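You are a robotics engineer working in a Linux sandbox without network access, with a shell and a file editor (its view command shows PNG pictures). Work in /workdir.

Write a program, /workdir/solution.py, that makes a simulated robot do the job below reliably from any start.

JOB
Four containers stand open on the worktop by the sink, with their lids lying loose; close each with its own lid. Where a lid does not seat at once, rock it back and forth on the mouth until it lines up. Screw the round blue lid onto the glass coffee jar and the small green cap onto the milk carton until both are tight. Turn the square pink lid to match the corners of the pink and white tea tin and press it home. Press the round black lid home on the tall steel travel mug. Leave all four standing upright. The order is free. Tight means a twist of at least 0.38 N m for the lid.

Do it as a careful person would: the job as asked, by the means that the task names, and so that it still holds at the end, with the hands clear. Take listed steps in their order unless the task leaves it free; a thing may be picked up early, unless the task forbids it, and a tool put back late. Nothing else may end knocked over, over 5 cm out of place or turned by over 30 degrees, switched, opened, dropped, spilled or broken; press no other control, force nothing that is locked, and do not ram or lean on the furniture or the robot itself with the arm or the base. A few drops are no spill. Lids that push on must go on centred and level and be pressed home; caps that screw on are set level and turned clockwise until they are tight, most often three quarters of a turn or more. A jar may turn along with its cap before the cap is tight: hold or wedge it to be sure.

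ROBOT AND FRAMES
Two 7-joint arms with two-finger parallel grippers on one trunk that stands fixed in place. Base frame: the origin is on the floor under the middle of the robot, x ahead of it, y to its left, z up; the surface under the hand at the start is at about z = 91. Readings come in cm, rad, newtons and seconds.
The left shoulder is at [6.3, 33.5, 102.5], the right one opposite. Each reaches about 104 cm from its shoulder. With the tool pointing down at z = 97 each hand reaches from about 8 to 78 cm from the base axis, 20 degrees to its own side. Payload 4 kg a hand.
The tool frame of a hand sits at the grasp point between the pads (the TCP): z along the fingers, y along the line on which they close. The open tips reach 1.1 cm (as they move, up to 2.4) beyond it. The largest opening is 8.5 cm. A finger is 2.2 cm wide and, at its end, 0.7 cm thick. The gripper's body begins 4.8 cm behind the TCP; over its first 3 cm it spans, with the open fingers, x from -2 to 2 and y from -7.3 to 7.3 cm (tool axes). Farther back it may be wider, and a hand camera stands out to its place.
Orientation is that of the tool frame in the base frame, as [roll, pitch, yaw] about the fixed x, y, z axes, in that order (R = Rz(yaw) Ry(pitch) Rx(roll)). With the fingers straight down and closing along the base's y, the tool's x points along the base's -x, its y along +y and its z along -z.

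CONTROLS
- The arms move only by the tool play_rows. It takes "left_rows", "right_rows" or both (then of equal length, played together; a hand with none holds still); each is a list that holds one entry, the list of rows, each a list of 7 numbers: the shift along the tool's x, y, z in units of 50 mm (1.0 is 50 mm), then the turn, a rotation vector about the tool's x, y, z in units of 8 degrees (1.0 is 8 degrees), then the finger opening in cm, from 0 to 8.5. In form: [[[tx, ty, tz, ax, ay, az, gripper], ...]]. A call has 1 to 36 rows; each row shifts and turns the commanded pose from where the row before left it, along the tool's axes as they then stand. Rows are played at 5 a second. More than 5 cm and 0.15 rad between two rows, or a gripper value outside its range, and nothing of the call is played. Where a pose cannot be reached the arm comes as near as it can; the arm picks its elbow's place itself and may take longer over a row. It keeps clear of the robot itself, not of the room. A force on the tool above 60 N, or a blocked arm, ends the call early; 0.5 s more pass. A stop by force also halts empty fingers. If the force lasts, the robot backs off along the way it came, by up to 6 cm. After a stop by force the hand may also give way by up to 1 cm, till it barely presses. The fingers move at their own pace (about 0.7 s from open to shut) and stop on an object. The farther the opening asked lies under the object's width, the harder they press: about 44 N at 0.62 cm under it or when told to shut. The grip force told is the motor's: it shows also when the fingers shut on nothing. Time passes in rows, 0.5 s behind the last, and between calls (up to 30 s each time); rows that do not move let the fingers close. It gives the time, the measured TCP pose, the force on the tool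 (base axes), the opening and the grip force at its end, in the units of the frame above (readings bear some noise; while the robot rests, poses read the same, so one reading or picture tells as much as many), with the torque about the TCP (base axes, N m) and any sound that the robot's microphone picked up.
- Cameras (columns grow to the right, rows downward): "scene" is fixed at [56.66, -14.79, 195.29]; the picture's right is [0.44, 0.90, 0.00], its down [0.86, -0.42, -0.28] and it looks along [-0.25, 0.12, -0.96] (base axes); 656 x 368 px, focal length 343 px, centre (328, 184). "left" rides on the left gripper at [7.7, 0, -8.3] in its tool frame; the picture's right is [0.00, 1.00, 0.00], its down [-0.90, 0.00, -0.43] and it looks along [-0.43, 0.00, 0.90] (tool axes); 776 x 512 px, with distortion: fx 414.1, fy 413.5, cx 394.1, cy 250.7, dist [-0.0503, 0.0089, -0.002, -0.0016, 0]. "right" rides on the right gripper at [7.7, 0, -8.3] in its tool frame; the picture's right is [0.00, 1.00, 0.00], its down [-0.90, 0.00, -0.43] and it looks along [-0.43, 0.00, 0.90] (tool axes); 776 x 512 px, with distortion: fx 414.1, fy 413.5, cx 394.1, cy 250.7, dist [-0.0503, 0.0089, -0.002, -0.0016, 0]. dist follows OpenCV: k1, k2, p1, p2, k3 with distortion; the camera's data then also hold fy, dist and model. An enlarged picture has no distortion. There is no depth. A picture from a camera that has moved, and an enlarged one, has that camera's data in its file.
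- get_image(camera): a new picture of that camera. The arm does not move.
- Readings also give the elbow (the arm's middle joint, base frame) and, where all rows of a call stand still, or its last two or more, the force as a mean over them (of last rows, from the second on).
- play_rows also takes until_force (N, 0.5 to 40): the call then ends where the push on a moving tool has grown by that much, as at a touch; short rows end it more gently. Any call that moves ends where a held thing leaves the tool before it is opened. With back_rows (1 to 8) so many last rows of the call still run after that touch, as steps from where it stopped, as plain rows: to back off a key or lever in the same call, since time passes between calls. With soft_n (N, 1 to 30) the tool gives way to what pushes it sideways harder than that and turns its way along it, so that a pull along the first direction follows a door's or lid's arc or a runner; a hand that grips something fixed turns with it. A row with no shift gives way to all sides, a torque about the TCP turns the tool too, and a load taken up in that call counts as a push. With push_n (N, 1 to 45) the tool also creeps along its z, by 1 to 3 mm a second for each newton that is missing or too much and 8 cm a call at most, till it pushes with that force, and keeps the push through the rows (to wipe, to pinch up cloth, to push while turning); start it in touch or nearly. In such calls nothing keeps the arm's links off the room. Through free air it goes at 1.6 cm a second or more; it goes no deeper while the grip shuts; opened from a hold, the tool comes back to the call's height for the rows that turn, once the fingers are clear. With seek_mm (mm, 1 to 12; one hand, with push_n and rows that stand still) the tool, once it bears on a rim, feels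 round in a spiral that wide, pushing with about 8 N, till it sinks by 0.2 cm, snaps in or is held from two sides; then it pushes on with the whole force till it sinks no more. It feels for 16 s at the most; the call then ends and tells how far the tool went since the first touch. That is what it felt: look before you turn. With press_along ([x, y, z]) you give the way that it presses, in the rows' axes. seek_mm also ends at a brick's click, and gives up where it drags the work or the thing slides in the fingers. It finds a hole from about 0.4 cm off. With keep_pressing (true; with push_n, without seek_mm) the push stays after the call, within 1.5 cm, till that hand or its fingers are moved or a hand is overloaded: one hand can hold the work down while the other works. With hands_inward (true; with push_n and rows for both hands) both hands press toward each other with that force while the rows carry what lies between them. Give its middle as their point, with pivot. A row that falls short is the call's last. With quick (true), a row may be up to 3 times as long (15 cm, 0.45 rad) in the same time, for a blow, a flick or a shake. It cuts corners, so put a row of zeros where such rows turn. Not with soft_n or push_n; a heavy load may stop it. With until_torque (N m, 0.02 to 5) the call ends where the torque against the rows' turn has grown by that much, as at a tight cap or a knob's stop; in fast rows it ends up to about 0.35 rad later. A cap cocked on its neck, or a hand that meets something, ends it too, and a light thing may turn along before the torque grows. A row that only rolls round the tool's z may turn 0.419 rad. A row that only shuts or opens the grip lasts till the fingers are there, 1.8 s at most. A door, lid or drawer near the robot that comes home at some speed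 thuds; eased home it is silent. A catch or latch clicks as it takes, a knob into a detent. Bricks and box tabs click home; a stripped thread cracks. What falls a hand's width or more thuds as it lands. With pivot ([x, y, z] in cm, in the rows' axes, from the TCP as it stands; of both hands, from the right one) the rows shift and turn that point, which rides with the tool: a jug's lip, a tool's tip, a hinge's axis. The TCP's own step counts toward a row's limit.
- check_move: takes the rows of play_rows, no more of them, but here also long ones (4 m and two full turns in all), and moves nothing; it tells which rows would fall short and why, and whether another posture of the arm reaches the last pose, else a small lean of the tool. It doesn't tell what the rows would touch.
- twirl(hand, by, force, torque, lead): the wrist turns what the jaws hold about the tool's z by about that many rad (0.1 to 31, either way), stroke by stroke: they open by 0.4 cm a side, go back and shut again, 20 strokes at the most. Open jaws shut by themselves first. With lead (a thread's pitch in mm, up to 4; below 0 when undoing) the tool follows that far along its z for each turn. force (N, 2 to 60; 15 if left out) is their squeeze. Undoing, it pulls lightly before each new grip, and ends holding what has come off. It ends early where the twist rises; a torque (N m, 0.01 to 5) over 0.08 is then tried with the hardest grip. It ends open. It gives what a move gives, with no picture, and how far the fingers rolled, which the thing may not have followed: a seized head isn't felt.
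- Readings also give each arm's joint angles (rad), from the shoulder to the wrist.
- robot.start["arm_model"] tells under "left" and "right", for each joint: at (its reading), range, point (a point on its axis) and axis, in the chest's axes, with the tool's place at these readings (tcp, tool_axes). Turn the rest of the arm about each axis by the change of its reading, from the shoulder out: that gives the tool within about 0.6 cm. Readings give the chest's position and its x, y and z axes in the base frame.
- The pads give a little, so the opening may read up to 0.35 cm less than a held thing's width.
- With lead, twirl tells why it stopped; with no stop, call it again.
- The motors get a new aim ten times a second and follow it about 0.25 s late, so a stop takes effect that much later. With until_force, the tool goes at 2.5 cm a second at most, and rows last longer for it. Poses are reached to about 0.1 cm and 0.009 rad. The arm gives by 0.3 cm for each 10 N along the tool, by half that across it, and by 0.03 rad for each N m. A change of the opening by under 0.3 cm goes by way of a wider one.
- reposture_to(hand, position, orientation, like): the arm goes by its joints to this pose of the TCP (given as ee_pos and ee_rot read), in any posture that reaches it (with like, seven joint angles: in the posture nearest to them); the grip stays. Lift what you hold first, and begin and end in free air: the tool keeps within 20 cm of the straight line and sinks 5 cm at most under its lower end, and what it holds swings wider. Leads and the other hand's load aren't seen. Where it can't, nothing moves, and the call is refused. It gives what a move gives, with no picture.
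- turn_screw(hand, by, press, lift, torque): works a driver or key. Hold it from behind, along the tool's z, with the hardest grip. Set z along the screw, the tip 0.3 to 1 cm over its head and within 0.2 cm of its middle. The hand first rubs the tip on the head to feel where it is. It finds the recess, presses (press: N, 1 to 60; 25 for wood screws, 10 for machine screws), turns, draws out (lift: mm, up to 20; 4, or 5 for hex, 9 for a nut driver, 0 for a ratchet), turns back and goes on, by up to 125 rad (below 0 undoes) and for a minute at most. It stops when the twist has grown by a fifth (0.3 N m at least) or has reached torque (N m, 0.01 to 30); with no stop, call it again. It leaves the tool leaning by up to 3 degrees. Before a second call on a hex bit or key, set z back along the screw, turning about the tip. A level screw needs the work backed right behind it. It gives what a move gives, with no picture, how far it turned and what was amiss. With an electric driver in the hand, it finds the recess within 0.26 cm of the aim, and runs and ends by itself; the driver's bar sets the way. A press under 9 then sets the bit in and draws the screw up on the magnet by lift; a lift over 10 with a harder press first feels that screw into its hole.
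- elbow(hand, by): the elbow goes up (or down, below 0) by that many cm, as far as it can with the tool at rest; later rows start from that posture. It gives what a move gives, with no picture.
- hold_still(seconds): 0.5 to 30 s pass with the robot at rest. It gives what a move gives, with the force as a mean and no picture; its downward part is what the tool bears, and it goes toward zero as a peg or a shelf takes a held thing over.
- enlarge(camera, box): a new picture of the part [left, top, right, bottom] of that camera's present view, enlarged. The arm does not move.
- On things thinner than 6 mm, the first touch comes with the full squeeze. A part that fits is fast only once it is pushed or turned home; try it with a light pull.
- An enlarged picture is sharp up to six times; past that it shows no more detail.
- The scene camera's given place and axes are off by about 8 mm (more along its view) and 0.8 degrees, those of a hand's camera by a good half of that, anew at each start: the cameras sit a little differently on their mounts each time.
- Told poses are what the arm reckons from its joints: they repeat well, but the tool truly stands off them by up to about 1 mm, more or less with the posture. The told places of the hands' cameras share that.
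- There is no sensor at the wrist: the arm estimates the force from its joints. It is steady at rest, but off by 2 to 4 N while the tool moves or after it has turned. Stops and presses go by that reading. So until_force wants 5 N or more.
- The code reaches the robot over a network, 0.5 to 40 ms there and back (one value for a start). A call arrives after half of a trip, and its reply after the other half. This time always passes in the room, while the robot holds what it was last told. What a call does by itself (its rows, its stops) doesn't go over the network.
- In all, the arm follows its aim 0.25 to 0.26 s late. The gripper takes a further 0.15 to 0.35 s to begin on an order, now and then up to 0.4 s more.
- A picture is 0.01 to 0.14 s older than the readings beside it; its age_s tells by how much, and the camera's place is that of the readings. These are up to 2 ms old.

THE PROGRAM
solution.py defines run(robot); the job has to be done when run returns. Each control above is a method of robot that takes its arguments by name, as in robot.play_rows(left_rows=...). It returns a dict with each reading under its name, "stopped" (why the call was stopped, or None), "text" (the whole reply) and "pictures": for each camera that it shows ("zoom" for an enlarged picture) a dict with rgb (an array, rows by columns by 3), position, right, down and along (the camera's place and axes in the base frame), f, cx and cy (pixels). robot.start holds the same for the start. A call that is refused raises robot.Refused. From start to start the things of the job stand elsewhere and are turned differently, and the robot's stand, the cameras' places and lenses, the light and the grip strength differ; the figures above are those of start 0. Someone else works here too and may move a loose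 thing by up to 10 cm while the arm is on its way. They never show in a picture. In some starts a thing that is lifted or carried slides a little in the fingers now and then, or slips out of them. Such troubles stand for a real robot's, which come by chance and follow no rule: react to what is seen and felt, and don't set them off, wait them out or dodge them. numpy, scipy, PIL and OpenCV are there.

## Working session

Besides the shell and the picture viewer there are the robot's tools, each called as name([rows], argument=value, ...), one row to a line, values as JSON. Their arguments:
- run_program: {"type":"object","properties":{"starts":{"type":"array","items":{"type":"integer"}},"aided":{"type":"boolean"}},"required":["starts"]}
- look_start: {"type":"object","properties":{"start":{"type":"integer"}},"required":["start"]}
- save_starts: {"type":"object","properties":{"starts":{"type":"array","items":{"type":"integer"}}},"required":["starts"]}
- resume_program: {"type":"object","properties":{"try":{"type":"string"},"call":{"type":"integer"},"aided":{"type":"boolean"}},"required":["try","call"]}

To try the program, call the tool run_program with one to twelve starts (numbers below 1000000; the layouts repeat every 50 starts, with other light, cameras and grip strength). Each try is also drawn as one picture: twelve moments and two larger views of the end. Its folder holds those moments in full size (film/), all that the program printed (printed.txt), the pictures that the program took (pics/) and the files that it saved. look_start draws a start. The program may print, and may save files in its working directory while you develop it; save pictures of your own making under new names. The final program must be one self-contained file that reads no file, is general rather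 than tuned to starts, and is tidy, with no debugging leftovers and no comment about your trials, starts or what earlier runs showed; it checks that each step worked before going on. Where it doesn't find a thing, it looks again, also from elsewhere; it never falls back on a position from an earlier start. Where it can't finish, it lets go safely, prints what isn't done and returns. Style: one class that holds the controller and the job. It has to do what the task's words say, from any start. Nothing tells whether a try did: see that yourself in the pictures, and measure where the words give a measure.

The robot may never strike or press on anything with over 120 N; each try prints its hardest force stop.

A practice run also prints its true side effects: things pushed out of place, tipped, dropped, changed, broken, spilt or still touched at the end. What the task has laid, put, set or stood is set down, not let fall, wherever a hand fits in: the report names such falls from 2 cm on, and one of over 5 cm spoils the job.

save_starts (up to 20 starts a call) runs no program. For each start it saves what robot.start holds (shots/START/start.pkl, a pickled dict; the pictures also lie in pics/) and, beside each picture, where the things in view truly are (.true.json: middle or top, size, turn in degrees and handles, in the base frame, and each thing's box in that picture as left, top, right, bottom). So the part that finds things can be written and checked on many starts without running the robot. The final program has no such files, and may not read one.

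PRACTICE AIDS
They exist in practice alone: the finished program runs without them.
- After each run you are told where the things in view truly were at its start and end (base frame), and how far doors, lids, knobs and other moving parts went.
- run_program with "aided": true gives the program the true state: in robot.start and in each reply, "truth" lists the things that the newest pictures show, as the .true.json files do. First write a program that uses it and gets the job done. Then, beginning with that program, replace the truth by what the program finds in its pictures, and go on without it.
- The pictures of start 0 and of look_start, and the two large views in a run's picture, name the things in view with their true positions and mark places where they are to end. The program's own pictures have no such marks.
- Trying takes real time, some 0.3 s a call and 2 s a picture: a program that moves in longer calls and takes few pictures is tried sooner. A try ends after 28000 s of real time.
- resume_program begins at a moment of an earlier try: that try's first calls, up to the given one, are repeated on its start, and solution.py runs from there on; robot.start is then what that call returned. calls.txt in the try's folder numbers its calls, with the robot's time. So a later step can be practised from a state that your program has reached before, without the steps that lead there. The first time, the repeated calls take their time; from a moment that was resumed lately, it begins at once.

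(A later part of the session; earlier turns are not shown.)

```bash
cd /workdir && cat src/d_move.py src/e_plan.py
```

```text
class LidCloser:
    """The controller of both arms and the job that they do. A step that goes wrong raises RuntimeError."""

    def __init__(self, robot):
        self.robot, self.now = robot, robot.start
        self.arms = {hand: SimpleNamespace(chest=np.array(self.now['chest position']),
                                           **{key: np.array(value) for key, value in model.items()})
                     for hand, model in self.now['arm_model'].items() if hand in SIDES}
        self.heading = {hand: -180 * side * np.sign(self.joints(hand)[6]) for hand, side in SIDES.items()}
        self.opening = dict.fromkeys(SIDES, WIDE)
        self.way_back = {}
        self.mounts, self.whites, self.places, self.corner = {}, {}, {}, None
        self.lid, self.load = None, None
        self.lifted, self.standing, self.seated, self.snapped, self.closed = set(), set(), set(), set(), set()
        self.turned, self.origins, self.alarms = dict.fromkeys(TIGHT, 0), {}, []
        self.variety, self.random = 0.0, np.random.default_rng(0)

    # ------------------------------------------------------------ moving

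    def pose(self, hand):
        axes = Rotation.from_euler('xyz', self.now[hand + '_ee_rot']).as_matrix()
        return pose_of(self.now[hand + '_ee_pos'], axes, self.heading[hand])

    def joints(self, hand):
        return np.array(self.now[hand + '_joint angles'])

    def width(self, hand):
        return self.now[hand + '_gripper_width']

    def rows(self, hand, poses):
        """The rows that lead a hand from where it is through these poses."""
        path = np.vstack([self.pose(hand), poses])
        axes = tool_axes(path)
        shifts = np.einsum('nij,ni->nj', axes[:-1], np.diff(path[:, :3], axis=0))
        turns = Rotation.from_matrix(axes[:-1].transpose(0, 2, 1) @ axes[1:]).as_rotvec(degrees=True)
        return np.c_[shifts / 5, turns / 8, np.full(len(shifts), self.opening[hand])]

    def play(self, hand, poses, may_fall_short=False, **options):
        """Lead a hand through poses, one a row. Tells whether a touch or twist that was asked for ended it."""
        rows = self.rows(hand, poses)
        if 'push_n' in options:
            options['press_along'] = (-tool_axes(self.pose(hand))[2]).tolist()
        for part in np.array_split(np.arange(len(rows)), 1 + (len(rows) - 1) // 36):
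            self.now = self.robot.play_rows(**{hand + '_rows': [rows[part].tolist()]}, **options)
            self.heading[hand] = poses[part, 3].mean()
            if 'snap' in self.now['text'].partition('heard')[2]:
                self.snapped.add(self.lid)
            self.check_load()
            why = self.now['stopped']
            if why and 'asked' in why:
                return True
            if why:
                raise RuntimeError(why)
            short = (abs(self.pose(hand) - poses[part[-1]]) > [1, 1, 3, 4, 4, 4]).any()
            if short and 'out of reach' in self.now['text']:
                if may_fall_short:
                    break
                raise RuntimeError(f'a pose is out of reach of the {hand} hand')
        return False

    def loaded(self, hand):
        return self.load is not None and self.load.hand == hand

    def check_load(self):
        """Make sure that a held lid is still held. A lost one is first looked for on its container."""
        if self.load and self.width(self.load.hand) < 2 * BULK[self.load.lid][0] - 0.5:
            self.places[self.load.lid] = self.mouth(CONTAINER_OF[self.load.lid]) - [0, 0, 0.5, 0]
            self.load = None
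            raise RuntimeError('it slipped out of the fingers')

    def move(self, hand, goal, pace=1.0, **options):
        start = self.pose(hand)
        change = goal - start
        turn = np.linalg.norm(change[3:]) * np.sqrt(1 + np.sin(np.radians(max(abs(start[5]), abs(goal[5])))))
        rows = max(np.linalg.norm(change[:3]) / 4.6, turn / 7.5) / pace
        return self.play(hand, start + np.outer(eased(rows), change), **options)

    def feel_to(self, hand, goal):
        """Go slowly to a pose; nothing is to be touched on the way."""
        if self.move(hand, goal, until_force=12):
            raise RuntimeError(f'the {hand} hand touched something on its way')

    def settle(self, hand, goal):
        """Go slowly and exactly to a pose."""
        self.feel_to(hand, goal)
        for _ in range(3):
            miss = goal - self.pose(hand)
            off = abs(miss) > [0.04, 0.04, 0.08, 0.6, 0.6, 0.6]
            if not off.any():
                break
            if np.linalg.norm(miss[:3]) > 1:
                raise RuntimeError(f'the {hand} hand falls short of its aim')
            self.play(hand, self.pose(hand)[None] + 0.6 * miss * off)

    def stay(self, hand, rows, **options):
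        self.play(hand, np.tile(self.pose(hand), (rows, 1)), **options)

    def swing(self, hand, centre, by, pace=1.0, **options):
        """Turn a hand clockwise about the upright line through `centre`."""
        parts = eased(abs(by) / 7.5 / pace)
        return self.play(hand, swung(np.tile(self.pose(hand), (len(parts), 1)), centre, by * parts), **options)

    def fingers(self, hand, opening):
        if opening != self.opening[hand]:
            self.opening[hand] = opening
            self.stay(hand, 2)

    def grip(self, hand, name, width):
        """Shut the fingers on a thing of this width."""
        self.fingers(hand, width - 1.2)
        if abs(self.width(hand) - width) > 0.45:
            self.fingers(hand, WIDE)
            raise RuntimeError(f'the fingers have no proper hold of the {TITLES[name]}')

    def approach(self, hand, pose):
        """Come down to a pose from above, after a glance at what stands below."""
        self.move(hand, aloft(pose), pace=0.7 if self.load else 1.0)
        if pose[2] < TRAVEL_Z:
            self.glance(hand)
            self.feel_to(hand, pose)

    def rise(self, hand):
        """Lift a hand over everything. Where the arm cannot go straight up, it goes a little toward its park."""
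        for part in (0, 0.2) * 4:
            pose = self.pose(hand)
            if pose[2] > TRAVEL_Z - 1:
                return
            if part:
                self.move(hand, pose + part * (PARKED[hand] - pose), may_fall_short=True, until_force=12)
            else:
                self.move(hand, aloft(pose), pace=0.6, may_fall_short=True)
        raise RuntimeError(f'the {hand} hand does not get clear')

    def withdraw(self, hand):
        """Take a hand back the way it came, and park it. It lets go of anything but a lid that it carries."""
        if not self.loaded(hand) and self.opening[hand] < self.width(hand) - 0.3:
            self.fingers(hand, min(WIDE, self.width(hand) + 2.6))
        if hand in self.way_back:
            self.move(hand, self.way_back.pop(hand), pace=0.4)
        self.rise(hand)
        if not self.loaded(hand):
            self.opening[hand] = WIDE
        if abs(self.pose(hand) - PARKED[hand]).max() > 1:
            self.move(hand, PARKED[hand], may_fall_short=True)
        if abs(self.joints(hand) - PARKED_JOINTS).max() > 0.4:
            angles = Rotation.from_matrix(tool_axes(PARKED[hand])).as_euler('xyz')
            with contextlib.suppress(self.robot.Refused):
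                self.now = self.robot.reposture_to(hand=hand, position=PARKED[hand][:3].tolist(),
                                                   orientation=angles.tolist(), like=PARKED_JOINTS)

    def twist(self, hand, centre):
        """What the resting hand feels of a twist about the upright line through `centre`, in N m."""
        self.now = self.robot.hold_still(seconds=0.6)
        lever = (self.pose(hand)[:3] - centre[:3]) / 100
        return self.now[hand + '_wrist_torque'][2] + np.cross(lever, self.now[hand + '_force'])[2]

    # ------------------------------------------------------------ planning

    def boxes(self, names):
        """The named things as boxes."""
        boxes = []
        for name in names:
            x, y, z, yaw = self.places[name]
            half_x, half_y, corner, height = BULK[name]
            boxes.append((x, y, yaw, half_x, half_y, corner, z, z + height))
            if name == 'soap':
                boxes.append((x - 3.7, y, 0, 3.8, 0.8, 0.5, z + 17, z + 20))
        return boxes

    def fixtures(self):
        """The two walls, the tap and the robot's own posts, as boxes."""
        back, left = self.corner
        return [(back + 49, 0, 0, 50, 200, 0, 0, 300), (0, left + 105, 0, 200, 50, 0, 0, 300),
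                (back - 13, left - 93, 0, 14, 6, 2, 0, 135), (-6, 0, 0, 4, 4, 4, 0, 200),
                (6, 33, 0, 7, 7, 7, 0, 108), (6, -33, 0, 7, 7, 7, 0, 108)]

    def margin(self, places):
        """How far these places are from the nearest edge of the worktop."""
        return np.minimum(self.corner - places[:, :2], places[:, :2] - self.corner + WORKTOP).min(1)

    def arm_balls(self, hand, joints, opening=WIDE):
        """A whole arm as balls, for a stack of joint readings."""
        tcp, axes, points, _ = arm_frames(self.arms[hand], np.atleast_2d(joints))
        return np.concatenate([carried(np.vstack(hand_balls(opening)), tcp, axes), link_balls(points)], 1)

    def rehearse(self, hand, stages, start=None):
        """Follow many variants of a motion on the arm model.

        Gives the cost of each (infinite where it is out of reach or touches something) and the joint
        readings at the end of each stage. `start` is a stack of poses with their joint readings. The other
        arm stays where it is, unless it carries a lid: then it will have made way.
        """
        arm, count = self.arms[hand], max(len(np.atleast_2d(leg.pose)) for leg in stages)
        pose, joints = start or (self.pose(hand), self.joints(hand))
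        pose, joints = pose + np.zeros((count, 6)), joints + np.zeros((count, 7))
        other = self.arm_balls(OTHER[hand], PARKED_JOINTS if self.loaded(OTHER[hand]) else self.joints(OTHER[hand]))[0]
        room, slack, travel, ends = np.full(count, 9.0), np.ones(count), np.zeros(count), []
        live = np.arange(count)
        for leg in stages:
            goal = leg.pose + np.zeros((count, 6))
            pads, body = hand_balls(leg.opening)
            near = self.boxes(name for name in self.places if name in leg.near)
            far = self.boxes(name for name in self.places if name not in leg.near) + self.fixtures()
            low = min(pose[:, 2].min(), goal[:, 2].min()) < TRAVEL_Z
            steps = 1 + int((abs(goal - pose)[live] / ([2.5 if low else 5] * 3 + [12] * 3)).max(initial=0))
            for part in np.arange(1, steps + 1) / steps:
                if not len(live):
                    break
                change = (goal - pose)[live] * part
                now = pose[live] + change if leg.about is None else swung(pose[live], leg.about, -change[:, 3])
                axes = tool_axes(now)
                moved, miss, points = follow(arm, joints[live], now[:, :3], axes)
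                travel[live] += np.linalg.norm(moved - joints[live], axis=1)
                joints[live] = moved
                tips = carried(pads, now[:, :3], axes)
                rest = np.concatenate([carried(body, now[:, :3], axes), link_balls(points)], 1)
                if leg.load:
                    foot = shifted(now, (leg.load[1] + np.zeros((count, 3)))[live]) * [1, 1, 1, 1, 0, 0]
                    load = carried(lid_balls(leg.load[0]), foot[:, :3], tool_axes(foot) * [1, -1, -1])
                    tips = np.concatenate([tips, load], 1)
                whole = np.concatenate([tips, rest], 1)
                room[live] = np.min([room[live], box_gap(whole, far), ball_gap(whole, other) - 0.5,
                                     2 * ((rest[..., 2] - rest[..., 3]).min(1) - TABLE_Z - 0.3)], 0)
                free = np.minimum(moved - arm.range[:, 0] - [0, 0, 0, 0.2, 0, 0, 0], arm.range[:, 1] - moved)
                slack[live] = np.minimum(slack[live], free.min(1))
                live = live[(miss < 0.3) & (room[live] > 0.3) & (slack[live] > 0.03) & (box_gap(rest, near) > 0)]
            pose = goal
            ends.append(joints.copy())
        cost = np.full(count, np.inf)
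        cost[live] = 5 * np.exp(-room[live] / 1.2) + 3 * np.exp(-slack[live] / 0.15) + 0.05 * travel[live]
        return cost + self.variety * self.random.random(count), ends

    def plan_set(self, lid):
        """Ways to pick a lid up. The direct ones lead on to its container in the same grip."""
        place, ways = self.places[lid], []
        headings = place[3] % 90 + np.arange(-270, 181, 90) if lid == 'pink' else np.arange(-180, 181, 15)
        lean, heading = choices([0, 12, 22, 32, 42, 52], headings)
        grip = posed(place, heading, lean, grip_point(lid, lean))
        before, opening = short_of(grip), loose(lid)
        near = [name for name, under in self.places.items() if np.linalg.norm((under - place)[:2]) < BULK[name][1] + 1]
        for hand in SIDES:
            cost, ends = self.rehearse(hand, [
                stage(aloft(before), WIDE), stage(before, WIDE), stage(grip, opening, near),
                stage(aloft(grip), opening, near)])
            best = [min(np.flatnonzero(lean == value), key=cost.__getitem__) for value in np.unique(lean)]
            best = np.array([index for index in best if np.isfinite(cost[index])])
            if len(best):
                onward = np.full(len(best), DETOUR)
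                for way in self.plan_put(hand, lid, grip_point(lid, lean[best]), aloft(grip[best]), ends[-1][best]):
                    onward[way.index] = min(onward[way.index], way.cost)
                ways += ranked(cost[best] + onward + (lean[best] / 40) ** 2, hand=[hand] * len(best),
                               heading=heading[best], lean=lean[best], direct=onward < DETOUR)
        return ways

    def plan_put(self, hand, lid, feet, poses, joints):
        """Ways to bring a lid onto its container, from several poses that hold it by the tool points `feet`."""
        container = CONTAINER_OF[lid]
        mouth, opening = self.mouth(container), loose(lid)
        headings = mouth[3] % 90 + np.arange(-270, 181, 90) if lid == 'pink' else np.arange(-150, 151, 15)
        index, heading, distance = choices(range(len(poses)), headings, [20, 25, 31])
        index = index.astype(int)
        lean, load, near = poses[index, 4], (lid, feet[index]), [lid, container]
        look = posed(mouth, heading, lean, sight_point(distance))
        hover = raised(posed(mouth, heading, lean, feet[index]), 1.5)
        seat = raised(hover, -1.5 - HOME[lid])
        turned = swung(seat, mouth, FIRST_TURN * (lid == 'green'))
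        cost, _ = self.rehearse(hand, [
            stage(aloft(look), opening, [lid], load), stage(look, opening, [lid], load),
            stage(hover, opening, near, load), stage(seat, opening, near, load),
            stage(turned, opening, near, about=mouth), stage(aloft(turned), opening, near)],
            (poses[index], joints[index]))
        cost += 0.06 * (distance - 20) + np.where(look[:, 2] > hover[:, 2] + 0.5, 0, np.inf)
        return ranked(cost, index=index, heading=heading, distance=distance)

    def plan_down(self):
        """Ways to set the held lid down on free worktop: where it can go on to its container, if may be."""
        lid, (back, left) = self.load.lid, self.corner
        x, y, heading = choices(back - np.arange(32, 53, 5), left - np.arange(11, 56, 4), np.arange(-90, 91, 45))
        pose = posed([x, y, TABLE_Z], heading, self.holding_at(np.zeros(4))[4], self.load.foot)
        cost, _ = self.rehearse(self.load.hand, [stage(goal, loose(lid), load=(lid, self.load.foot))
                                                 for goal in (aloft(pose), pose)])
        place = np.c_[x, y, np.full(len(x), TABLE_Z), heading]
        room = box_gap(place[:, None] * [1, 1, 1, 0], self.boxes(self.places))
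        aside = abs(y - self.places[CONTAINER_OF[lid]][1])
        ways, tried = ranked(cost + 8 * np.exp(-room / 5) + 0.12 * aside, pose=pose, place=place), []
        for way in ways:
            if len(tried) < 8 and all(np.linalg.norm((way.place - spot)[:2]) > 7 for spot in tried):
                self.places[lid] = way.place
                direct = any(onward.direct for onward in self.plan_set(lid))
                tried.append(self.places.pop(lid))
                if direct:
                    return [way]
        return ways

    def plan_tip(self, lid):
        """Ways to tip a standing lid over onto free worktop with a fingertip, top up if may be."""
        place, (half, _, _, height), ways = self.places[lid], BULK[lid], []
        turn, heading, lean = choices([180, 0], np.arange(-135, 136, 22.5), [0, 20, 40])
        push = np.c_[np.cos(np.radians(place[3] + turn)), np.sin(np.radians(place[3] + turn))]
        start, end = (posed([*(place[:2] + ahead * push).T, TABLE_Z + 1.55 * half], heading, lean,
                            point_under_tips(0.5, lean, 0)) for ahead in (-height / 2 - 2.8, 0.3 * half))
        landing = np.c_[place[:2] + (half + height / 2) * push, np.tile([TABLE_Z, 0], (len(push), 1))]
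        room = np.minimum(box_gap(landing[:, None], self.boxes(set(self.places) - {lid})), self.margin(landing))
        for hand in SIDES:
            cost, _ = self.rehearse(hand, [stage(pose, 0.5, [lid]) for pose in (aloft(start), start, end)])
            ways += ranked(cost + 2 * (turn == 0) + 12 * np.exp((half - room) / 2),
                           hand=[hand] * len(cost), start=start, end=end)
        return ways

    def plan_handover(self):
        """Ways for the free hand to take the held lid from its other side, the best first."""
        giver, lid = self.load.hand, self.load.lid
        side, lean = SIDES[giver], self.holding_at(np.zeros(4))[4]
        x, y, z, turn, bank = choices([38, 48, 58], [-8, 0, 8], [124, 134], [-25, 0, 25], [-65, -45, -25, 25, 45, 65])
        foot = self.load.foot + BULK[lid][3] * self.load.axes[:, 2]
        give = posed([x, y, z], turn - 90 * side, 90 + lean, foot, bank)
        take = posed([x, y, z], turn + 90 * side, 90, grip_point(lid, 0), 90 * np.sign(bank) - bank)
        cost = (self.rehearse(giver, [stage(give, WIDE), stage(shifted(give, [0, 0, -7]), WIDE)])[0]
                + self.rehearse(OTHER[giver], [stage(shifted(take, [0, 0, -8]), WIDE), stage(take, WIDE)])[0])
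        return ranked(cost, give=give, take=take)

    def hold_poses(self, container, side, roll, lean, height):
        """The poses that lead a hand to a container from the direction `side`: over it, before it and round it."""
        place = self.places[container]
        side = side + (place[3] if container == 'carton' else 0)
        short = 2.9 if container == 'carton' else np.maximum(0.072 * (73 - abs(lean)), 0)
        spots = [place[0] + 1j * place[1] - np.exp(1j * np.radians(side)) * (short + back) for back in (3, 3, 0)]
        return [posed([spot.real, spot.imag, TABLE_Z + rise], side + roll, lean, np.zeros(3))
                for spot, rise in zip(spots, (BULK[container][3] + 5, height, height))]

    def plan_hold(self, hand, lid, turns):
        """Ways to hold a container with this hand that leave room for one of the other hand's `turns`."""
        container = CONTAINER_OF[lid]
        if container == 'jar':
            sides = np.arange(-140, 141, 10)
            holds = np.c_[choices(sides, [0], [56, 64, 73, 80, 87], [7, 10]),
                          choices(sides, [180, -180], [-56, -68], [10])]
        else:
            sides = np.array([-180, 0]) - self.places[container][3] // 180 * 180
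            holds = np.c_[choices(sides, [0], [62, 75, 88], [7.5, 10, 13, 16]),
                          choices(sides, [180, -180], [-48, -60, -75], [10, 13, 16])]
        poses, (_, _, lean, height) = self.hold_poses(container, *holds), holds
        cost, ends = self.rehearse(hand, [stage(pose, WIDE, [container, lid]) for pose in (aloft(poses[0]), *poses)])
        cost += 0.03 * height + 1.0 * (lean < 0) + 0.1 * np.maximum(73 - abs(lean), 0) * (container == 'jar')
        swept, turn_cost = np.array([turn.swept for turn in turns]), np.array([turn.cost for turn in turns])
        ways = ranked(cost, hold=holds.T, joints=ends[-1])[:60]
        for way in ways:
            room = ball_gap(swept, self.arm_balls(hand, way.joints)[0])
            costs = turn_cost + np.where(room > 1, 9 * np.exp(-room / 1.4), np.inf)
            way.hand, way.turn, way.cost = hand, turns[costs.argmin()], way.cost + costs.min()
        return [way for way in ways if np.isfinite(way.cost)]

    def plan_tighten(self, lid):
        """Ways to hold a container and turn its lid, the best first. The carton may have to `spin` for them."""
        place, ways = self.places[CONTAINER_OF[lid]], []
        yaw = place[3]
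        for hand in SIDES:
            turns = self.plan_turn(OTHER[hand], lid)
            for spin in range(0, 180 if lid == 'green' else 1, 15) if turns else ():
                place[3] = yaw - spin
                for way in self.plan_hold(hand, lid, turns):
                    way.spin, way.cost = spin, way.cost + 2.0 * (spin > 0) + spin / 120
                    ways.append(way)
            place[3] = yaw
        return sorted(ways, key=lambda way: way.cost)

    def plan_room(self, lid):
        """Ways to carry a container that is hemmed in to a spot nearby where it can be held."""
        container, places = CONTAINER_OF[lid], self.places
        steps = choices(np.arange(-16, 17, 4), np.arange(-16, 17, 4), [0], [0]).T
        hull = np.pad(hull_points(container, places[container]), [(0, 0), (0, 1)])
        others = self.boxes(set(places) - {lid, container})
        gaps = np.array([box_gap(hull + part * steps[:, None], others) for part in np.linspace(0.1, 1, 10)])
        free = (gaps.min(0) > 0.7) & (self.margin(places[container] + steps) > 7)
        cost = np.where(free, 0.15 * np.linalg.norm(steps, axis=1) - np.minimum(gaps[-1], 9), np.inf)
        for spot in ranked(cost, step=steps)[:16]:
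            self.places = {**places, **{name: places[name] + spot.step for name in (lid, container)}}
            holds, self.places = self.plan_tighten(lid), places
            ways = holds and self.plan_carry(lid, places[container] + spot.step)
            if ways:
                return ways
        return []

    def plan_carry(self, lid, goal):
        """Ways to carry a container by its screw lid to a place nearby, after a first turn if it has had none."""
        place, opening, near, ways = self.places[lid], loose(lid), [lid, CONTAINER_OF[lid]], []
        lean, heading = choices([0, 15, 28, 40, 52], np.arange(-135, 136, 15))
        grip = posed(place, heading, lean, grip_point(lid, lean))
        before, start = short_of(grip), swung(grip, place, 0 if self.turned[lid] else FIRST_TURN)
        end = start + np.r_[(goal - place)[:2], 0, 0, 0, 0]
        for hand in SIDES:
            cost, _ = self.rehearse(hand, [
                stage(aloft(before), WIDE), stage(before, WIDE), stage(grip, opening, near),
                stage(start, opening, near, about=place), stage(end, opening, near), stage(aloft(end), opening, near)])
            ways += ranked(cost + (lean / 40) ** 2, hand=[hand] * len(cost), heading=heading, lean=lean,
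                           goal=[goal] * len(cost))
        return ways

    def plan_turn(self, hand, lid):
        """Ways to grip a lid that sits on its container and swing it clockwise, the best first."""
        place, opening, near = self.places[lid], loose(lid), [lid, CONTAINER_OF[lid]]
        lean, middle, swing = choices([0, 15, 28, 40, 52, 64, 76], np.arange(-135, 136, 15), [120, 75, 40])
        grip = posed(place, middle + swing / 2, lean, grip_point(lid, lean))
        before = short_of(grip)
        cost, ends = self.rehearse(hand, [
            stage(aloft(before), WIDE), stage(before, WIDE), stage(grip, opening, near),
            *[stage(swung(grip, place, swing * part), opening, near, about=place) for part in (0.25, 0.5, 0.75, 1)]])
        cost += (lean / 55) ** 2 + 60 / swing
        swept = np.concatenate([self.arm_balls(hand, joints, opening) for joints in ends], 1)
        return ranked(cost, hand=[hand] * len(cost), heading=grip[:, 3], lean=lean, swing=swing, swept=swept)

    def mouth(self, container):
        return self.places[container] + [0, 0, BULK[container][3], 0]

    def grip_pose(self, lid, heading, lean):
        place = self.places[lid]
        square = wrapped(place[3] - heading, PERIOD[lid]) if lid in PERIOD else 0
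        return posed(place, heading + square, lean, grip_point(lid, lean))

    def holding_at(self, place):
        """The pose that holds the load level at a place."""
        axes = level_axes(place[3]) @ self.load.axes.T
        return pose_of(place[:3] - axes @ self.load.foot, axes, place[3])
```

```bash
cd /workdir && cat src/f_look.py
```

```text
    # ------------------------------------------------------------ looking

    def shoot(self, hand):
        """A picture by a resting hand's camera, with that hand's pose and opening."""
        self.now = self.robot.hold_still(seconds=0.5)
        self.check_load()
        return self.robot.get_image(camera=hand)['pictures'][hand], self.pose(hand), self.width(hand)

    def view(self, hand, picture, pose, width):
        """A hand's picture as a view without its fingers and its load, which is measured on the way."""
        view = view_of(picture, *self.mounts[hand], self.whites[hand])
        if self.loaded(hand):
            self.measure_load(view)
            cover(view, self.load.foot + hull_points(self.load.lid, np.zeros(4)) @ self.load.axes.T)
        for block in finger_blocks(width):
            cover(view, block)
        return reframed(view, pose[:3], tool_axes(pose))

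    def look(self, hand):
        return self.view(hand, *self.shoot(hand))

    def measure_load(self, view):
        """See how the held lid has slid, in a view in the tool's frame. The cap is too small to tell its distance."""
        load = self.load
        slide, share = fit_place(reframed(view, -load.foot @ load.axes, load.axes.T), load.lid, np.zeros(4),
                                 free_height=load.lid != 'green', held=True)
        if share > GOOD_FIT:
            slide = slide[:3] * [1, 0, 1]
            load.foot = load.foot + load.axes @ slide * (1 if np.linalg.norm(slide) > 0.22 else 0.3)

    def showing(self, lid):
        """Which of a seated lid and its container is plain to see from above."""
        return 'carton' if lid == 'green' else lid

    def note(self, name, place):
        """Keep a thing's new place. A seated lid and its container go together."""
        yaw = self.places.get(name, place)[3]
        self.places[name] = np.r_[place[:3], yaw + wrapped(place[3] - yaw, 180)]
        for lid in self.seated:
            if name in (lid, CONTAINER_OF[lid]):
                self.places[lid][:2] = self.places[CONTAINER_OF[lid]][:2] = place[:2]

    def survey(self, thorough):
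        """Look over the worktop with both hands; from other places too, to be thorough or if something is missing."""
        views = []
        for aside in (0, 1):
            for hand, side in SIDES.items():
                shots = []
                for pose in LOOKOUTS[hand] + aside * np.array([-3, 9 * side, -1, 10 * side, 6, 0]):
                    self.move(hand, pose, may_fall_short=True)
                    shots.append(self.shoot(hand))
                self.withdraw(hand)
                if hand not in self.mounts:
                    pictures, _, widths = zip(*shots)
                    self.whites[hand] = worktop_colour(pictures)
                    self.mounts[hand] = fit_mount(pictures, np.mean(widths))[:2]
                views += [self.view(hand, *shot) for shot in shots]
            if self.corner is None:
                self.corner = find_corner(views)
            if self.identify(views) and not thorough:
                break

    def search(self, views, found, name, least, reach=99, levels=None):
        """Search a survey's views for a thing, clear of those found so far, and add it to them if it scores enough."""
        known = self.places.get(name, np.r_[self.corner, TABLE_Z])
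        reach = reach if name in self.places else 99
        low, high = np.clip([known[:2] - reach, known[:2] + reach], self.corner - WORKTOP, self.corner - 1)
        place, score = max((find(views, name, level, low, high, spots_of(found, name))
                            for level in levels or [known[2]]), key=lambda hit: hit[1])
        if score > least:
            found[name] = place
            self.note(name, place)
        return score > least

    def identify(self, views):
        """Find the things in a survey's views: first where they were, then farther off. Tells whether all were."""
        found = {}
        for least, reach in ((SURE, 1.5), (LIKELY, 1.5), (LIKELY, 13)):
            for name in ('carton', 'soap', 'bottle'):
                if name not in found:
                    self.search(views, found, name, least, reach)
            for lid in ('black', 'pink', 'blue'):
                container, atop = CONTAINER_OF[lid], lid in self.places and self.places[lid][2] > TABLE_Z + 8
                if container not in found and atop and self.search(views, found, lid, SURE, reach + 1):
                    found[container] = self.places[container]
                if container not in found and lid not in self.closed:
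                    self.search(views, found, container, least, reach)
        self.seated &= {*found, *self.closed}
        if 'carton' in found and capped(views, self.mouth('carton')):
            found['green'] = self.places['green'] = self.mouth('carton') - [0, 0, HOME['green'], 0]
            self.seated.add('green')
        self.find_loose(copy.deepcopy(views), found)
        return len(found) == len(BULK)

    def find_loose(self, views, found):
        """Find the lids that are not on their containers. One that has fallen may lie high, or stand on its edge."""
        for view, name in itertools.product(views, found):
            cover(view, hull_points(name, self.places[name]))
        self.standing.clear()
        for lid in CONTAINER_OF:
            if lid in found or lid in self.closed:
                continue
            if not self.search(views, found, lid, SURE, levels=[TABLE_Z]):
                least = LIKELY / 2 if lid in self.lifted else LIKELY
                self.search(views, found, lid, least, levels=list(TABLE_Z + np.arange(0, 21, 1.5)))
            stance = find_on_edge(views, lid, found[lid]) if lid in found and lid in self.lifted else None
            if stance is not None:
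                self.places[lid] = stance + [0, 0, BULK[lid][0] - BULK[lid][3], 0]
                self.standing.add(lid)

    def search_near(self, view, name, reach):
        """The likeliest place of a thing within `reach` of where it was, and its score."""
        known = self.places[name]
        others = {other: place for other, place in self.places.items() if np.linalg.norm((place - known)[:2]) > 2}
        return find([view], name, known[2], known[:2] - reach, known[:2] + reach, spots_of(others, name))

    def glance(self, hand):
        """Make sure that nothing shows in a hand's view where it was not before."""
        view = self.look(hand)
        names = [name for lid, container in CONTAINER_OF.items()
                 for name in ([self.showing(lid)] if lid in self.seated else [lid, container])
                 if name in self.places and name not in self.standing and self.alarms.count(name) < 2]
        for name in names:
            place, score = self.search_near(view, name, 11)
            whole = sample(view.clear, project(view, place[:3] + ring(*BULK[name])[0])).mean() > 0.9
            if (whole and np.linalg.norm((place - self.places[name])[:2]) > 1.5
                    and score > max(SURE, self.search_near(view, name, 0.7)[1] + 0.25)
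                    and fit_place(view, name, place)[1] > 0.5):
                self.alarms.append(name)
                self.note(name, place)
                raise RuntimeError(f'the {TITLES[name]} has been moved')

    def locate(self, view, name):
        """Measure a thing from close by."""
        known = self.places[name]
        perched = name in CONTAINER_OF and name not in self.seated & set(TIGHT) and known[2] > TABLE_Z + 0.5
        place, share = fit_place(view, name, known, perched)
        if share < SURE:
            place, share = max((place, share), fit_place(view, name, self.search_near(view, name, 2)[0], perched),
                               key=lambda fit: fit[1])
        if share < GOOD_FIT:
            raise RuntimeError(f'the {TITLES[name]} is not where it was')
        self.note(name, place)
```

```bash
cd /workdir && cat src/g_job.py
```

```text
    # ------------------------------------------------------------ carrying lids

    def reach_for(self, hand, lid, heading, lean):
        """Bring a hand to just short of a lid."""
        self.approach(hand, short_of(self.grip_pose(lid, heading, lean)))
        return self.look(hand)

    def take(self, hand, lid, heading, lean):
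        """Grip a lid by its rim, from just short of it."""
        pose = self.grip_pose(lid, heading, lean)
        self.way_back[hand] = short_of(pose)
        self.fingers(hand, loose(lid))
        self.settle(hand, raised(pose, BULK[lid][3]))
        self.settle(hand, pose)
        self.grip(hand, lid, 2 * BULK[lid][0])

    def pick(self, lid, way):
        """Pick a lid up. Tells whether it is the right way up."""
        view = self.reach_for(way.hand, lid, way.heading, way.lean)
        self.locate(view, lid)
        upright = not (lid in self.lifted and upside_down(view, lid, self.places[lid]))
        self.take(way.hand, lid, way.heading, way.lean)
        pose, place = self.pose(way.hand), self.places.pop(lid)
        axes = tool_axes(pose)
        self.load = SimpleNamespace(hand=way.hand, lid=lid, axes=axes.T @ level_axes(pose[3]),
                                    foot=(place[:3] - pose[:3]) @ axes * [1, 0, 1])
        self.lifted.add(lid)
        del self.way_back[way.hand]
        self.move(way.hand, aloft(pose), pace=0.6)
        return upright

    def fetch(self, lid):
        """Get a lid into a hand, level, the right way up and in a grip that suits its container."""
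        for _ in range(3):
            way, flat = cheapest(self.plan_set(lid), 'pick it up'), self.places[lid][2] < TABLE_Z + 0.5
            upright = self.pick(lid, way)
            if flat and upright and way.direct:
                return
            if flat and not upright:
                self.turn_over()
            self.set_down()
        raise RuntimeError('no grip on it suits its container')

    def set_down(self):
        """Set the held lid down on the worktop."""
        hand, lid = self.load.hand, self.load.lid
        self.withdraw(OTHER[hand])
        self.rise(hand)
        way = cheapest(self.plan_down(), 'set it down')
        self.move(hand, aloft(way.pose), pace=0.7)
        self.glance(hand)
        if not self.move(hand, raised(self.holding_at(way.place), 1), until_force=9):
            self.move(hand, raised(self.holding_at(way.place), -0.6), pace=0.04, until_force=6)
        self.load, self.places[lid] = None, way.place
        self.fingers(hand, loose(lid))
        self.withdraw(hand)

    def tip_over(self, lid):
        """Lay a lid that stands on its edge flat."""
        way = cheapest(self.plan_tip(lid), 'lay it flat')
        self.fingers(way.hand, 0.5)
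        self.approach(way.hand, way.start)
        self.feel_to(way.hand, way.end)

    def turn_over(self):
        """Pass the held lid to the other hand, which takes it from the other side."""
        giver, lid = self.load.hand, self.load.lid
        taker = OTHER[giver]
        self.look(giver)
        way = cheapest(self.plan_handover(), 'turn it over')
        self.move(giver, way.give, pace=0.7)
        self.settle(giver, way.give)
        apart = self.way_back[taker] = shifted(way.take, [0, 0, -8])
        self.opening[taker] = loose(lid)
        self.move(taker, apart)
        self.settle(taker, shifted(way.take, [0, 0, -BULK[lid][3] - 0.5]))
        self.move(taker, way.take, pace=0.05, until_force=15)
        self.grip(taker, lid, 2 * BULK[lid][0])
        self.load = SimpleNamespace(hand=taker, lid=lid, axes=np.diag([1.0, -1, -1]), foot=grip_point(lid, 0))
        del self.way_back[taker]
        self.fingers(giver, loose(lid))
        self.move(taker, apart, pace=0.3)

    # ------------------------------------------------------------ seating and pressing

    def depth(self):
        """How far the held lid's foot is under the rim of its container."""
        foot = shifted(self.pose(self.load.hand), self.load.foot)
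        return self.mouth(CONTAINER_OF[self.load.lid])[2] - foot[2]

    def put(self):
        """Set the held lid on its container, centred and level, and let go of it."""
        hand, lid = self.load.hand, self.load.lid
        container, lean = CONTAINER_OF[lid], self.pose(hand)[4]
        way = cheapest(self.plan_put(hand, lid, self.load.foot[None], self.pose(hand)[None], self.joints(hand)[None]),
                       'bring it to its container')
        lookout = posed(self.mouth(container), way.heading, lean, sight_point(way.distance))
        self.approach(hand, lookout)
        for side in (45, 225):
            self.locate(self.look(hand), container)
            mouth = self.mouth(container)
            mouth[3] = way.heading + (wrapped(mouth[3] - way.heading, PERIOD[lid]) if lid in PERIOD else 0)
            if self.seat(mouth, side):
                break
            self.move(hand, raised(self.pose(hand), SEATED[lid] + 1.5), pace=0.3)
            self.move(hand, lookout, pace=0.5)
        else:
            raise RuntimeError('it does not seat')
        self.places[lid], self.load = mouth - [0, 0, HOME[lid], 0], None
        self.seated.add(lid)
        self.turned[lid] = 0
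        if lid == 'green':
            self.start_thread(hand, lid)
        self.fingers(hand, loose(lid))

    def seat(self, mouth, side):
        """Lower the held lid onto a mouth; if it catches, rock it to one side and back. Tells whether it seats."""
        hand = self.load.hand
        self.feel_to(hand, raised(self.holding_at(mouth), 1.5))
        self.settle(hand, raised(self.holding_at(mouth), 0.4))
        self.snapped.discard(self.load.lid)
        if self.sink(mouth):
            return True
        self.move(hand, raised(self.pose(hand), 0.6), pace=0.1)
        if self.now[hand + '_force'][2] < -5:
            # The container comes up with the lid, so the lid is on after all.
            self.sink(mouth)
            return True
        self.rock(mouth, side)
        return self.sink(mouth)

    def sink(self, mouth):
        """Lower the held lid as far as a light push takes it. Tells whether that is all the way in."""
        hand, lid = self.load.hand, self.load.lid
        self.move(hand, raised(self.holding_at(mouth), -SEATED[lid]), pace=0.04, until_force=6)
        self.stay(hand, 8, push_n=PUSH[lid])
        return lid in self.snapped or 0.9 * SEATED[lid] - 0.12 < self.depth() < HOME[lid] + 0.6

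    def rock(self, mouth, side):
        """Rock the held lid on a mouth until it lines up.

        Laid across the rim, it comes level in the fingers and shows how far it has slid in them. Then one side
        dips past the rim and is drawn up against the container, and the lid is rocked back to level.
        """
        load, across = self.load, mouth + np.r_[0.65 * level_axes(mouth[3])[:, 1], 0]
        self.move(load.hand, raised(self.pose(load.hand), SEATED[load.lid] + 0.8), pace=0.2)
        self.move(load.hand, raised(self.holding_at(across), -self.depth()), pace=0.2)
        if self.sink(across):
            mouth[:2] = across[:2]
            return
        load.foot = load.foot + load.axes[:, 2] * min(self.depth(), 0.2)
        tilt = min(15, 37 / BULK[load.lid][0])
        dip, low = -tilt * level_axes(side)[:2, 0], 0.005 * tilt * BULK[load.lid][0]
        clear = level_axes(mouth[3] + side)[:2, 0] * {'black': -1, 'pink': 1.4}.get(load.lid, 1)
        self.move(load.hand, raised(self.pose(load.hand), 1), pace=0.2)
        for shift, rise, part in ((0.45, 1.2, 1), (0.45, low, 1), (-0.42, low, 1), (-0.36, -0.35, 0)):
            pose = shifted(self.holding_at(mouth), load.foot) + np.r_[shift * clear, rise, 0, part * dip]
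            self.move(load.hand, shifted(pose, -load.foot), pace=0.2)

    def press(self, hand, lid):
        """Press a seated lid home with the shut fingertips: in its middle, and round that if need be.

        A leaning hand presses less hard, so that its wrist does not give way.
        """
        pose, foot = self.pose(hand), self.mouth(CONTAINER_OF[lid]) - [0, 0, HOME[lid], 0]
        home = raised(posed(foot, pose[3], pose[4], point_under_tips(0.5, pose[4], 0)), BULK[lid][3])
        self.move(hand, np.r_[pose[:2], home[2] + 2, pose[3:]], pace=0.4)
        self.fingers(hand, 0.5)
        for x, y in ((0, 0), (1.5, 0), (-1.5, 0), (0, 1.5), (0, -1.5)):
            spot = home + [x, y, 0, 0, 0, 0]
            self.move(hand, raised(spot, 2), pace=0.4)
            self.move(hand, raised(spot, 0.7), until_force=8)
            self.stay(hand, 10, push_n=float(35 * np.cos(np.radians(pose[4]))))
            proud = self.pose(hand)[2] - home[2]
            self.move(hand, raised(self.pose(hand), 5), pace=0.4)
            if lid in self.snapped or proud < 0:
                self.places[lid] = foot
                self.closed.add(lid)
                print(f'The {TITLES[lid]} is pressed home' + (', with a snap.' if lid in self.snapped else '.'))
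                return
            if proud > 0.35:
                break
        self.seated.discard(lid)
        raise RuntimeError('it does not go home')

    # ------------------------------------------------------------ screwing

    def start_thread(self, hand, lid):
        """Give a gripped screw lid its first turn."""
        heading = self.pose(hand)[3]
        self.swing(hand, self.places[lid], FIRST_TURN, pace=0.6, push_n=PUSH[lid], until_torque=FIRM)
        self.turned[lid] = heading - self.pose(hand)[3]

    def make_room(self, lid):
        """Move or turn a container, if need be, until there is a way to hold it and turn its lid. Gives that way."""
        container = CONTAINER_OF[lid]
        for _ in range(4):
            ways = self.plan_tighten(lid)
            if ways and not ways[0].spin:
                return ways[0]
            if ways:
                self.spin_carton(self.places[container][3] - ways[0].spin)
            else:
                self.carry(lid, cheapest(self.plan_room(lid), f'hold the {TITLES[container]}'))
        raise RuntimeError(f'the {TITLES[container]} does not come to stand where a hand can hold it')

    def put_back(self, lid):
        """Leave a container that had to be moved or turned as it stood before."""
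        container = CONTAINER_OF[lid]
        origin = self.origins[container]
        off = self.places[container] - origin
        if container == 'carton' and abs(off[3]) > 10:
            self.spin_carton(origin[3])
        if np.linalg.norm(off[:2]) > 1.4:
            self.carry(lid, cheapest(self.plan_carry(lid, origin), f'put the {TITLES[container]} back'))
        else:
            del self.origins[container]

    def carry(self, lid, way):
        """Carry a container by its screw lid, just clear of the worktop."""
        hand, container = way.hand, CONTAINER_OF[lid]
        self.locate(self.reach_for(hand, lid, way.heading, way.lean), self.showing(lid))
        self.origins.setdefault(container, self.places[container].copy())
        self.take(hand, lid, way.heading, way.lean)
        del self.way_back[hand]
        if not self.turned[lid]:
            self.start_thread(hand, lid)
        start = self.pose(hand)
        end = start + np.r_[way.goal[:2] - self.places[lid][:2], 0, 0, 0, 0]
        self.move(hand, raised(start, 1), pace=0.05)
        self.feel_to(hand, raised(end, 0.6))
        self.move(hand, raised(end, -0.25), pace=0.05)
        self.places[lid][:2] = self.places[container][:2] = way.goal[:2]
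        self.withdraw(hand)

    def tighten(self, lid):
        """Hold a container with one hand and screw its lid tight with the other."""
        container, way = CONTAINER_OF[lid], self.make_room(lid)
        holder, turn = way.hand, way.turn
        self.approach(holder, self.hold_poses(container, *way.hold)[0])
        self.locate(self.look(holder), self.showing(lid))
        _, before, hold = self.hold_poses(container, *way.hold)
        self.feel_to(holder, before)
        self.way_back[holder] = before
        self.settle(holder, hold)
        self.grip(holder, container, 7.7 if container == 'jar' else 6.0)
        self.locate(self.reach_for(turn.hand, lid, turn.heading, turn.lean), self.showing(lid))
        self.take(turn.hand, lid, turn.heading, turn.lean)
        twist = self.screw(turn.hand, lid, turn.swing)
        if self.turned[lid] < 0.7 * SNUG_TURN:
            self.unscrew(turn.hand, lid, turn.swing)
            raise RuntimeError('it went on askew')
        self.closed.add(lid)
        print(f'The {TITLES[lid]} is tight: it bore {twist:.2f} N m after strokes of {self.turned[lid]:.0f} degrees.')

    def screw(self, hand, lid, swing):
        """Turn a lid stroke by stroke until it is tight. Gives the twist that it bore in the end."""
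        start, borne = self.pose(hand), 0
        for _ in range(7 + int(FULL_TURN[lid] / swing)):
            by = np.clip(FULL_TURN[lid] - 5 - self.turned[lid], 15 if borne > TIGHT[lid] / 2 else 30, swing)
            before, borne = borne, self.stroke(hand, lid, start, by)
            if min(before, borne) > FIRM or (borne > TIGHT[lid] and self.turned[lid] > FULL_TURN[lid]):
                return max(before, borne)
        raise RuntimeError('it does not grow tight')

    def stroke(self, hand, lid, start, by):
        """Grip a lid, turn it, let go and turn back to the pose `start`. Gives the twist that it bore.

        A stop by the twist takes the load off the arm, so that is built up again in small steps.
        """
        centre = self.places[lid]
        self.grip(hand, lid, 2 * BULK[lid][0])
        if self.swing(hand, centre, by, pace=0.5, push_n=PUSH[lid], until_torque=FIRM + 0.05):
            slack = self.now[hand + '_wrist_torque'][2]
            for step in (3.5, 2, 2):
                if self.now[hand + '_wrist_torque'][2] < slack + FIRM + 0.15:
                    self.swing(hand, centre, step, pace=0.3)
        by, twist = start[3] - self.pose(hand)[3], self.twist(hand, centre)
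        self.turned[lid] += by
        self.fingers(hand, loose(lid))
        twist -= self.twist(hand, centre)
        parts = eased(abs(by) / 7.5)
        self.play(hand, swung(np.tile(start, (len(parts), 1)), centre, by * (1 - parts)))
        return twist

    def unscrew(self, hand, lid, swing):
        """Turn a lid back until it lies loose on its mouth."""
        for _ in range(2 + int(self.turned[lid] / swing)):
            self.swing(hand, self.places[lid], swing)
            self.grip(hand, lid, 2 * BULK[lid][0])
            self.swing(hand, self.places[lid], -swing, pace=0.5)
            self.fingers(hand, loose(lid))
        self.turned[lid] = 0

    def spin_carton(self, yaw):
        """Turn the carton on the spot to this yaw, by its cap, which takes it along once it is snug."""
        way = cheapest(self.plan_turn('left', 'green') + self.plan_turn('right', 'green'), 'reach the green cap')
        hand, clockwise = way.hand, yaw < self.places['carton'][3]
        heading = way.heading if clockwise else way.heading - way.swing
        view = self.reach_for(hand, 'green', heading, way.lean)
        for _ in range(4 + int(450 / way.swing)):
            self.locate(view, 'carton')
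            self.origins.setdefault('carton', self.places['carton'].copy())
            rest = (self.places['carton'][3] - yaw) * (1 if clockwise else -1)
            if rest < 6:
                self.withdraw(hand)
                return
            by = min(rest + max(SNUG_TURN - self.turned['green'], 0), way.swing) * (1 if clockwise else -1)
            self.take(hand, 'green', heading, way.lean)
            self.places['carton'][3] -= by / 2
            self.swing(hand, self.places['green'], by, pace=0.5, **({'push_n': PUSH['green']} if clockwise else {}))
            self.turned['green'] = min(self.turned['green'] + abs(by), SNUG_TURN)
            self.fingers(hand, loose('green'))
            self.swing(hand, self.places['green'], -by)
            self.opening[hand] = WIDE
            self.move(hand, self.way_back.pop(hand), pace=0.4)
            view = self.look(hand)
        raise RuntimeError('the milk carton does not turn with its cap')

    # ------------------------------------------------------------ the job

    def done(self, lid):
        return lid in self.closed and CONTAINER_OF[lid] not in self.origins

    def close(self, lid):
        """Go on with one lid from how it was last seen."""
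        for name in (lid, CONTAINER_OF[lid]):
            if name not in self.places:
                raise RuntimeError(f'the {TITLES[name]} is not to be found')
        if lid in self.standing:
            self.tip_over(lid)
            return
        if lid not in self.seated:
            self.fetch(lid)
            hand = self.load.hand
            self.put()
            if lid not in TIGHT:
                self.press(hand, lid)
            self.withdraw(hand)
        elif lid not in TIGHT:
            way = cheapest(self.plan_set(lid), 'reach it')
            self.locate(self.reach_for(way.hand, lid, way.heading, way.lean), lid)
            self.press(way.hand, lid)
        if lid in TIGHT and lid not in self.closed:
            self.tighten(lid)
            self.clear()
        if CONTAINER_OF[lid] in self.origins:
            self.put_back(lid)

    def clear(self):
        """Park both hands, first the one that came last."""
        order = list(self.way_back)
        for hand in sorted(SIDES, key=lambda hand: order.index(hand) if hand in order else 2, reverse=True):
            self.withdraw(hand)

    def regroup(self, thorough=False):
        """Get both hands empty and clear, and see how things stand. Tells whether that worked."""
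        for _ in range(4):
            try:
                if self.load:
                    self.set_down()
                self.clear()
                self.survey(thorough)
                return True
            except (RuntimeError, self.robot.Refused) as trouble:
                print(f'While clearing the hands: {trouble}.')
        return False

    def unfold(self):
        """Bring both hands out to the sides, with their cameras turned to the front."""
        for hand, side in SIDES.items():
            with contextlib.suppress(RuntimeError):
                self.move(hand, np.array([32, 36 * side, 122, 0.55 * self.heading[hand], 0, 0]))
                self.withdraw(hand)

    def job(self):
        """Close one container after the other, with a few attempts at each, and tell what is left undone."""
        ready = self.regroup()
        for _, lid, again in itertools.product(range(2), CONTAINER_OF, range(4)):
            if ready and not self.done(lid):
                self.lid, self.variety = lid, 0.7 * again
                try:
                    self.close(lid)
                except (RuntimeError, self.robot.Refused) as trouble:
                    print(f'Trouble with the {TITLES[lid]}: {trouble}.')
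                ready = self.regroup(thorough=again > 0 and not self.done(lid))
        for lid, container in CONTAINER_OF.items():
            if lid not in self.closed:
                print(f'Not done: the {TITLES[container]} is not closed with the {TITLES[lid]}.')
        for container in self.origins:
            print(f'Not done: the {TITLES[container]} is not back as it stood.')

    def run(self):
        self.unfold()
        self.job()


def run(robot):
    LidCloser(robot).run()
```

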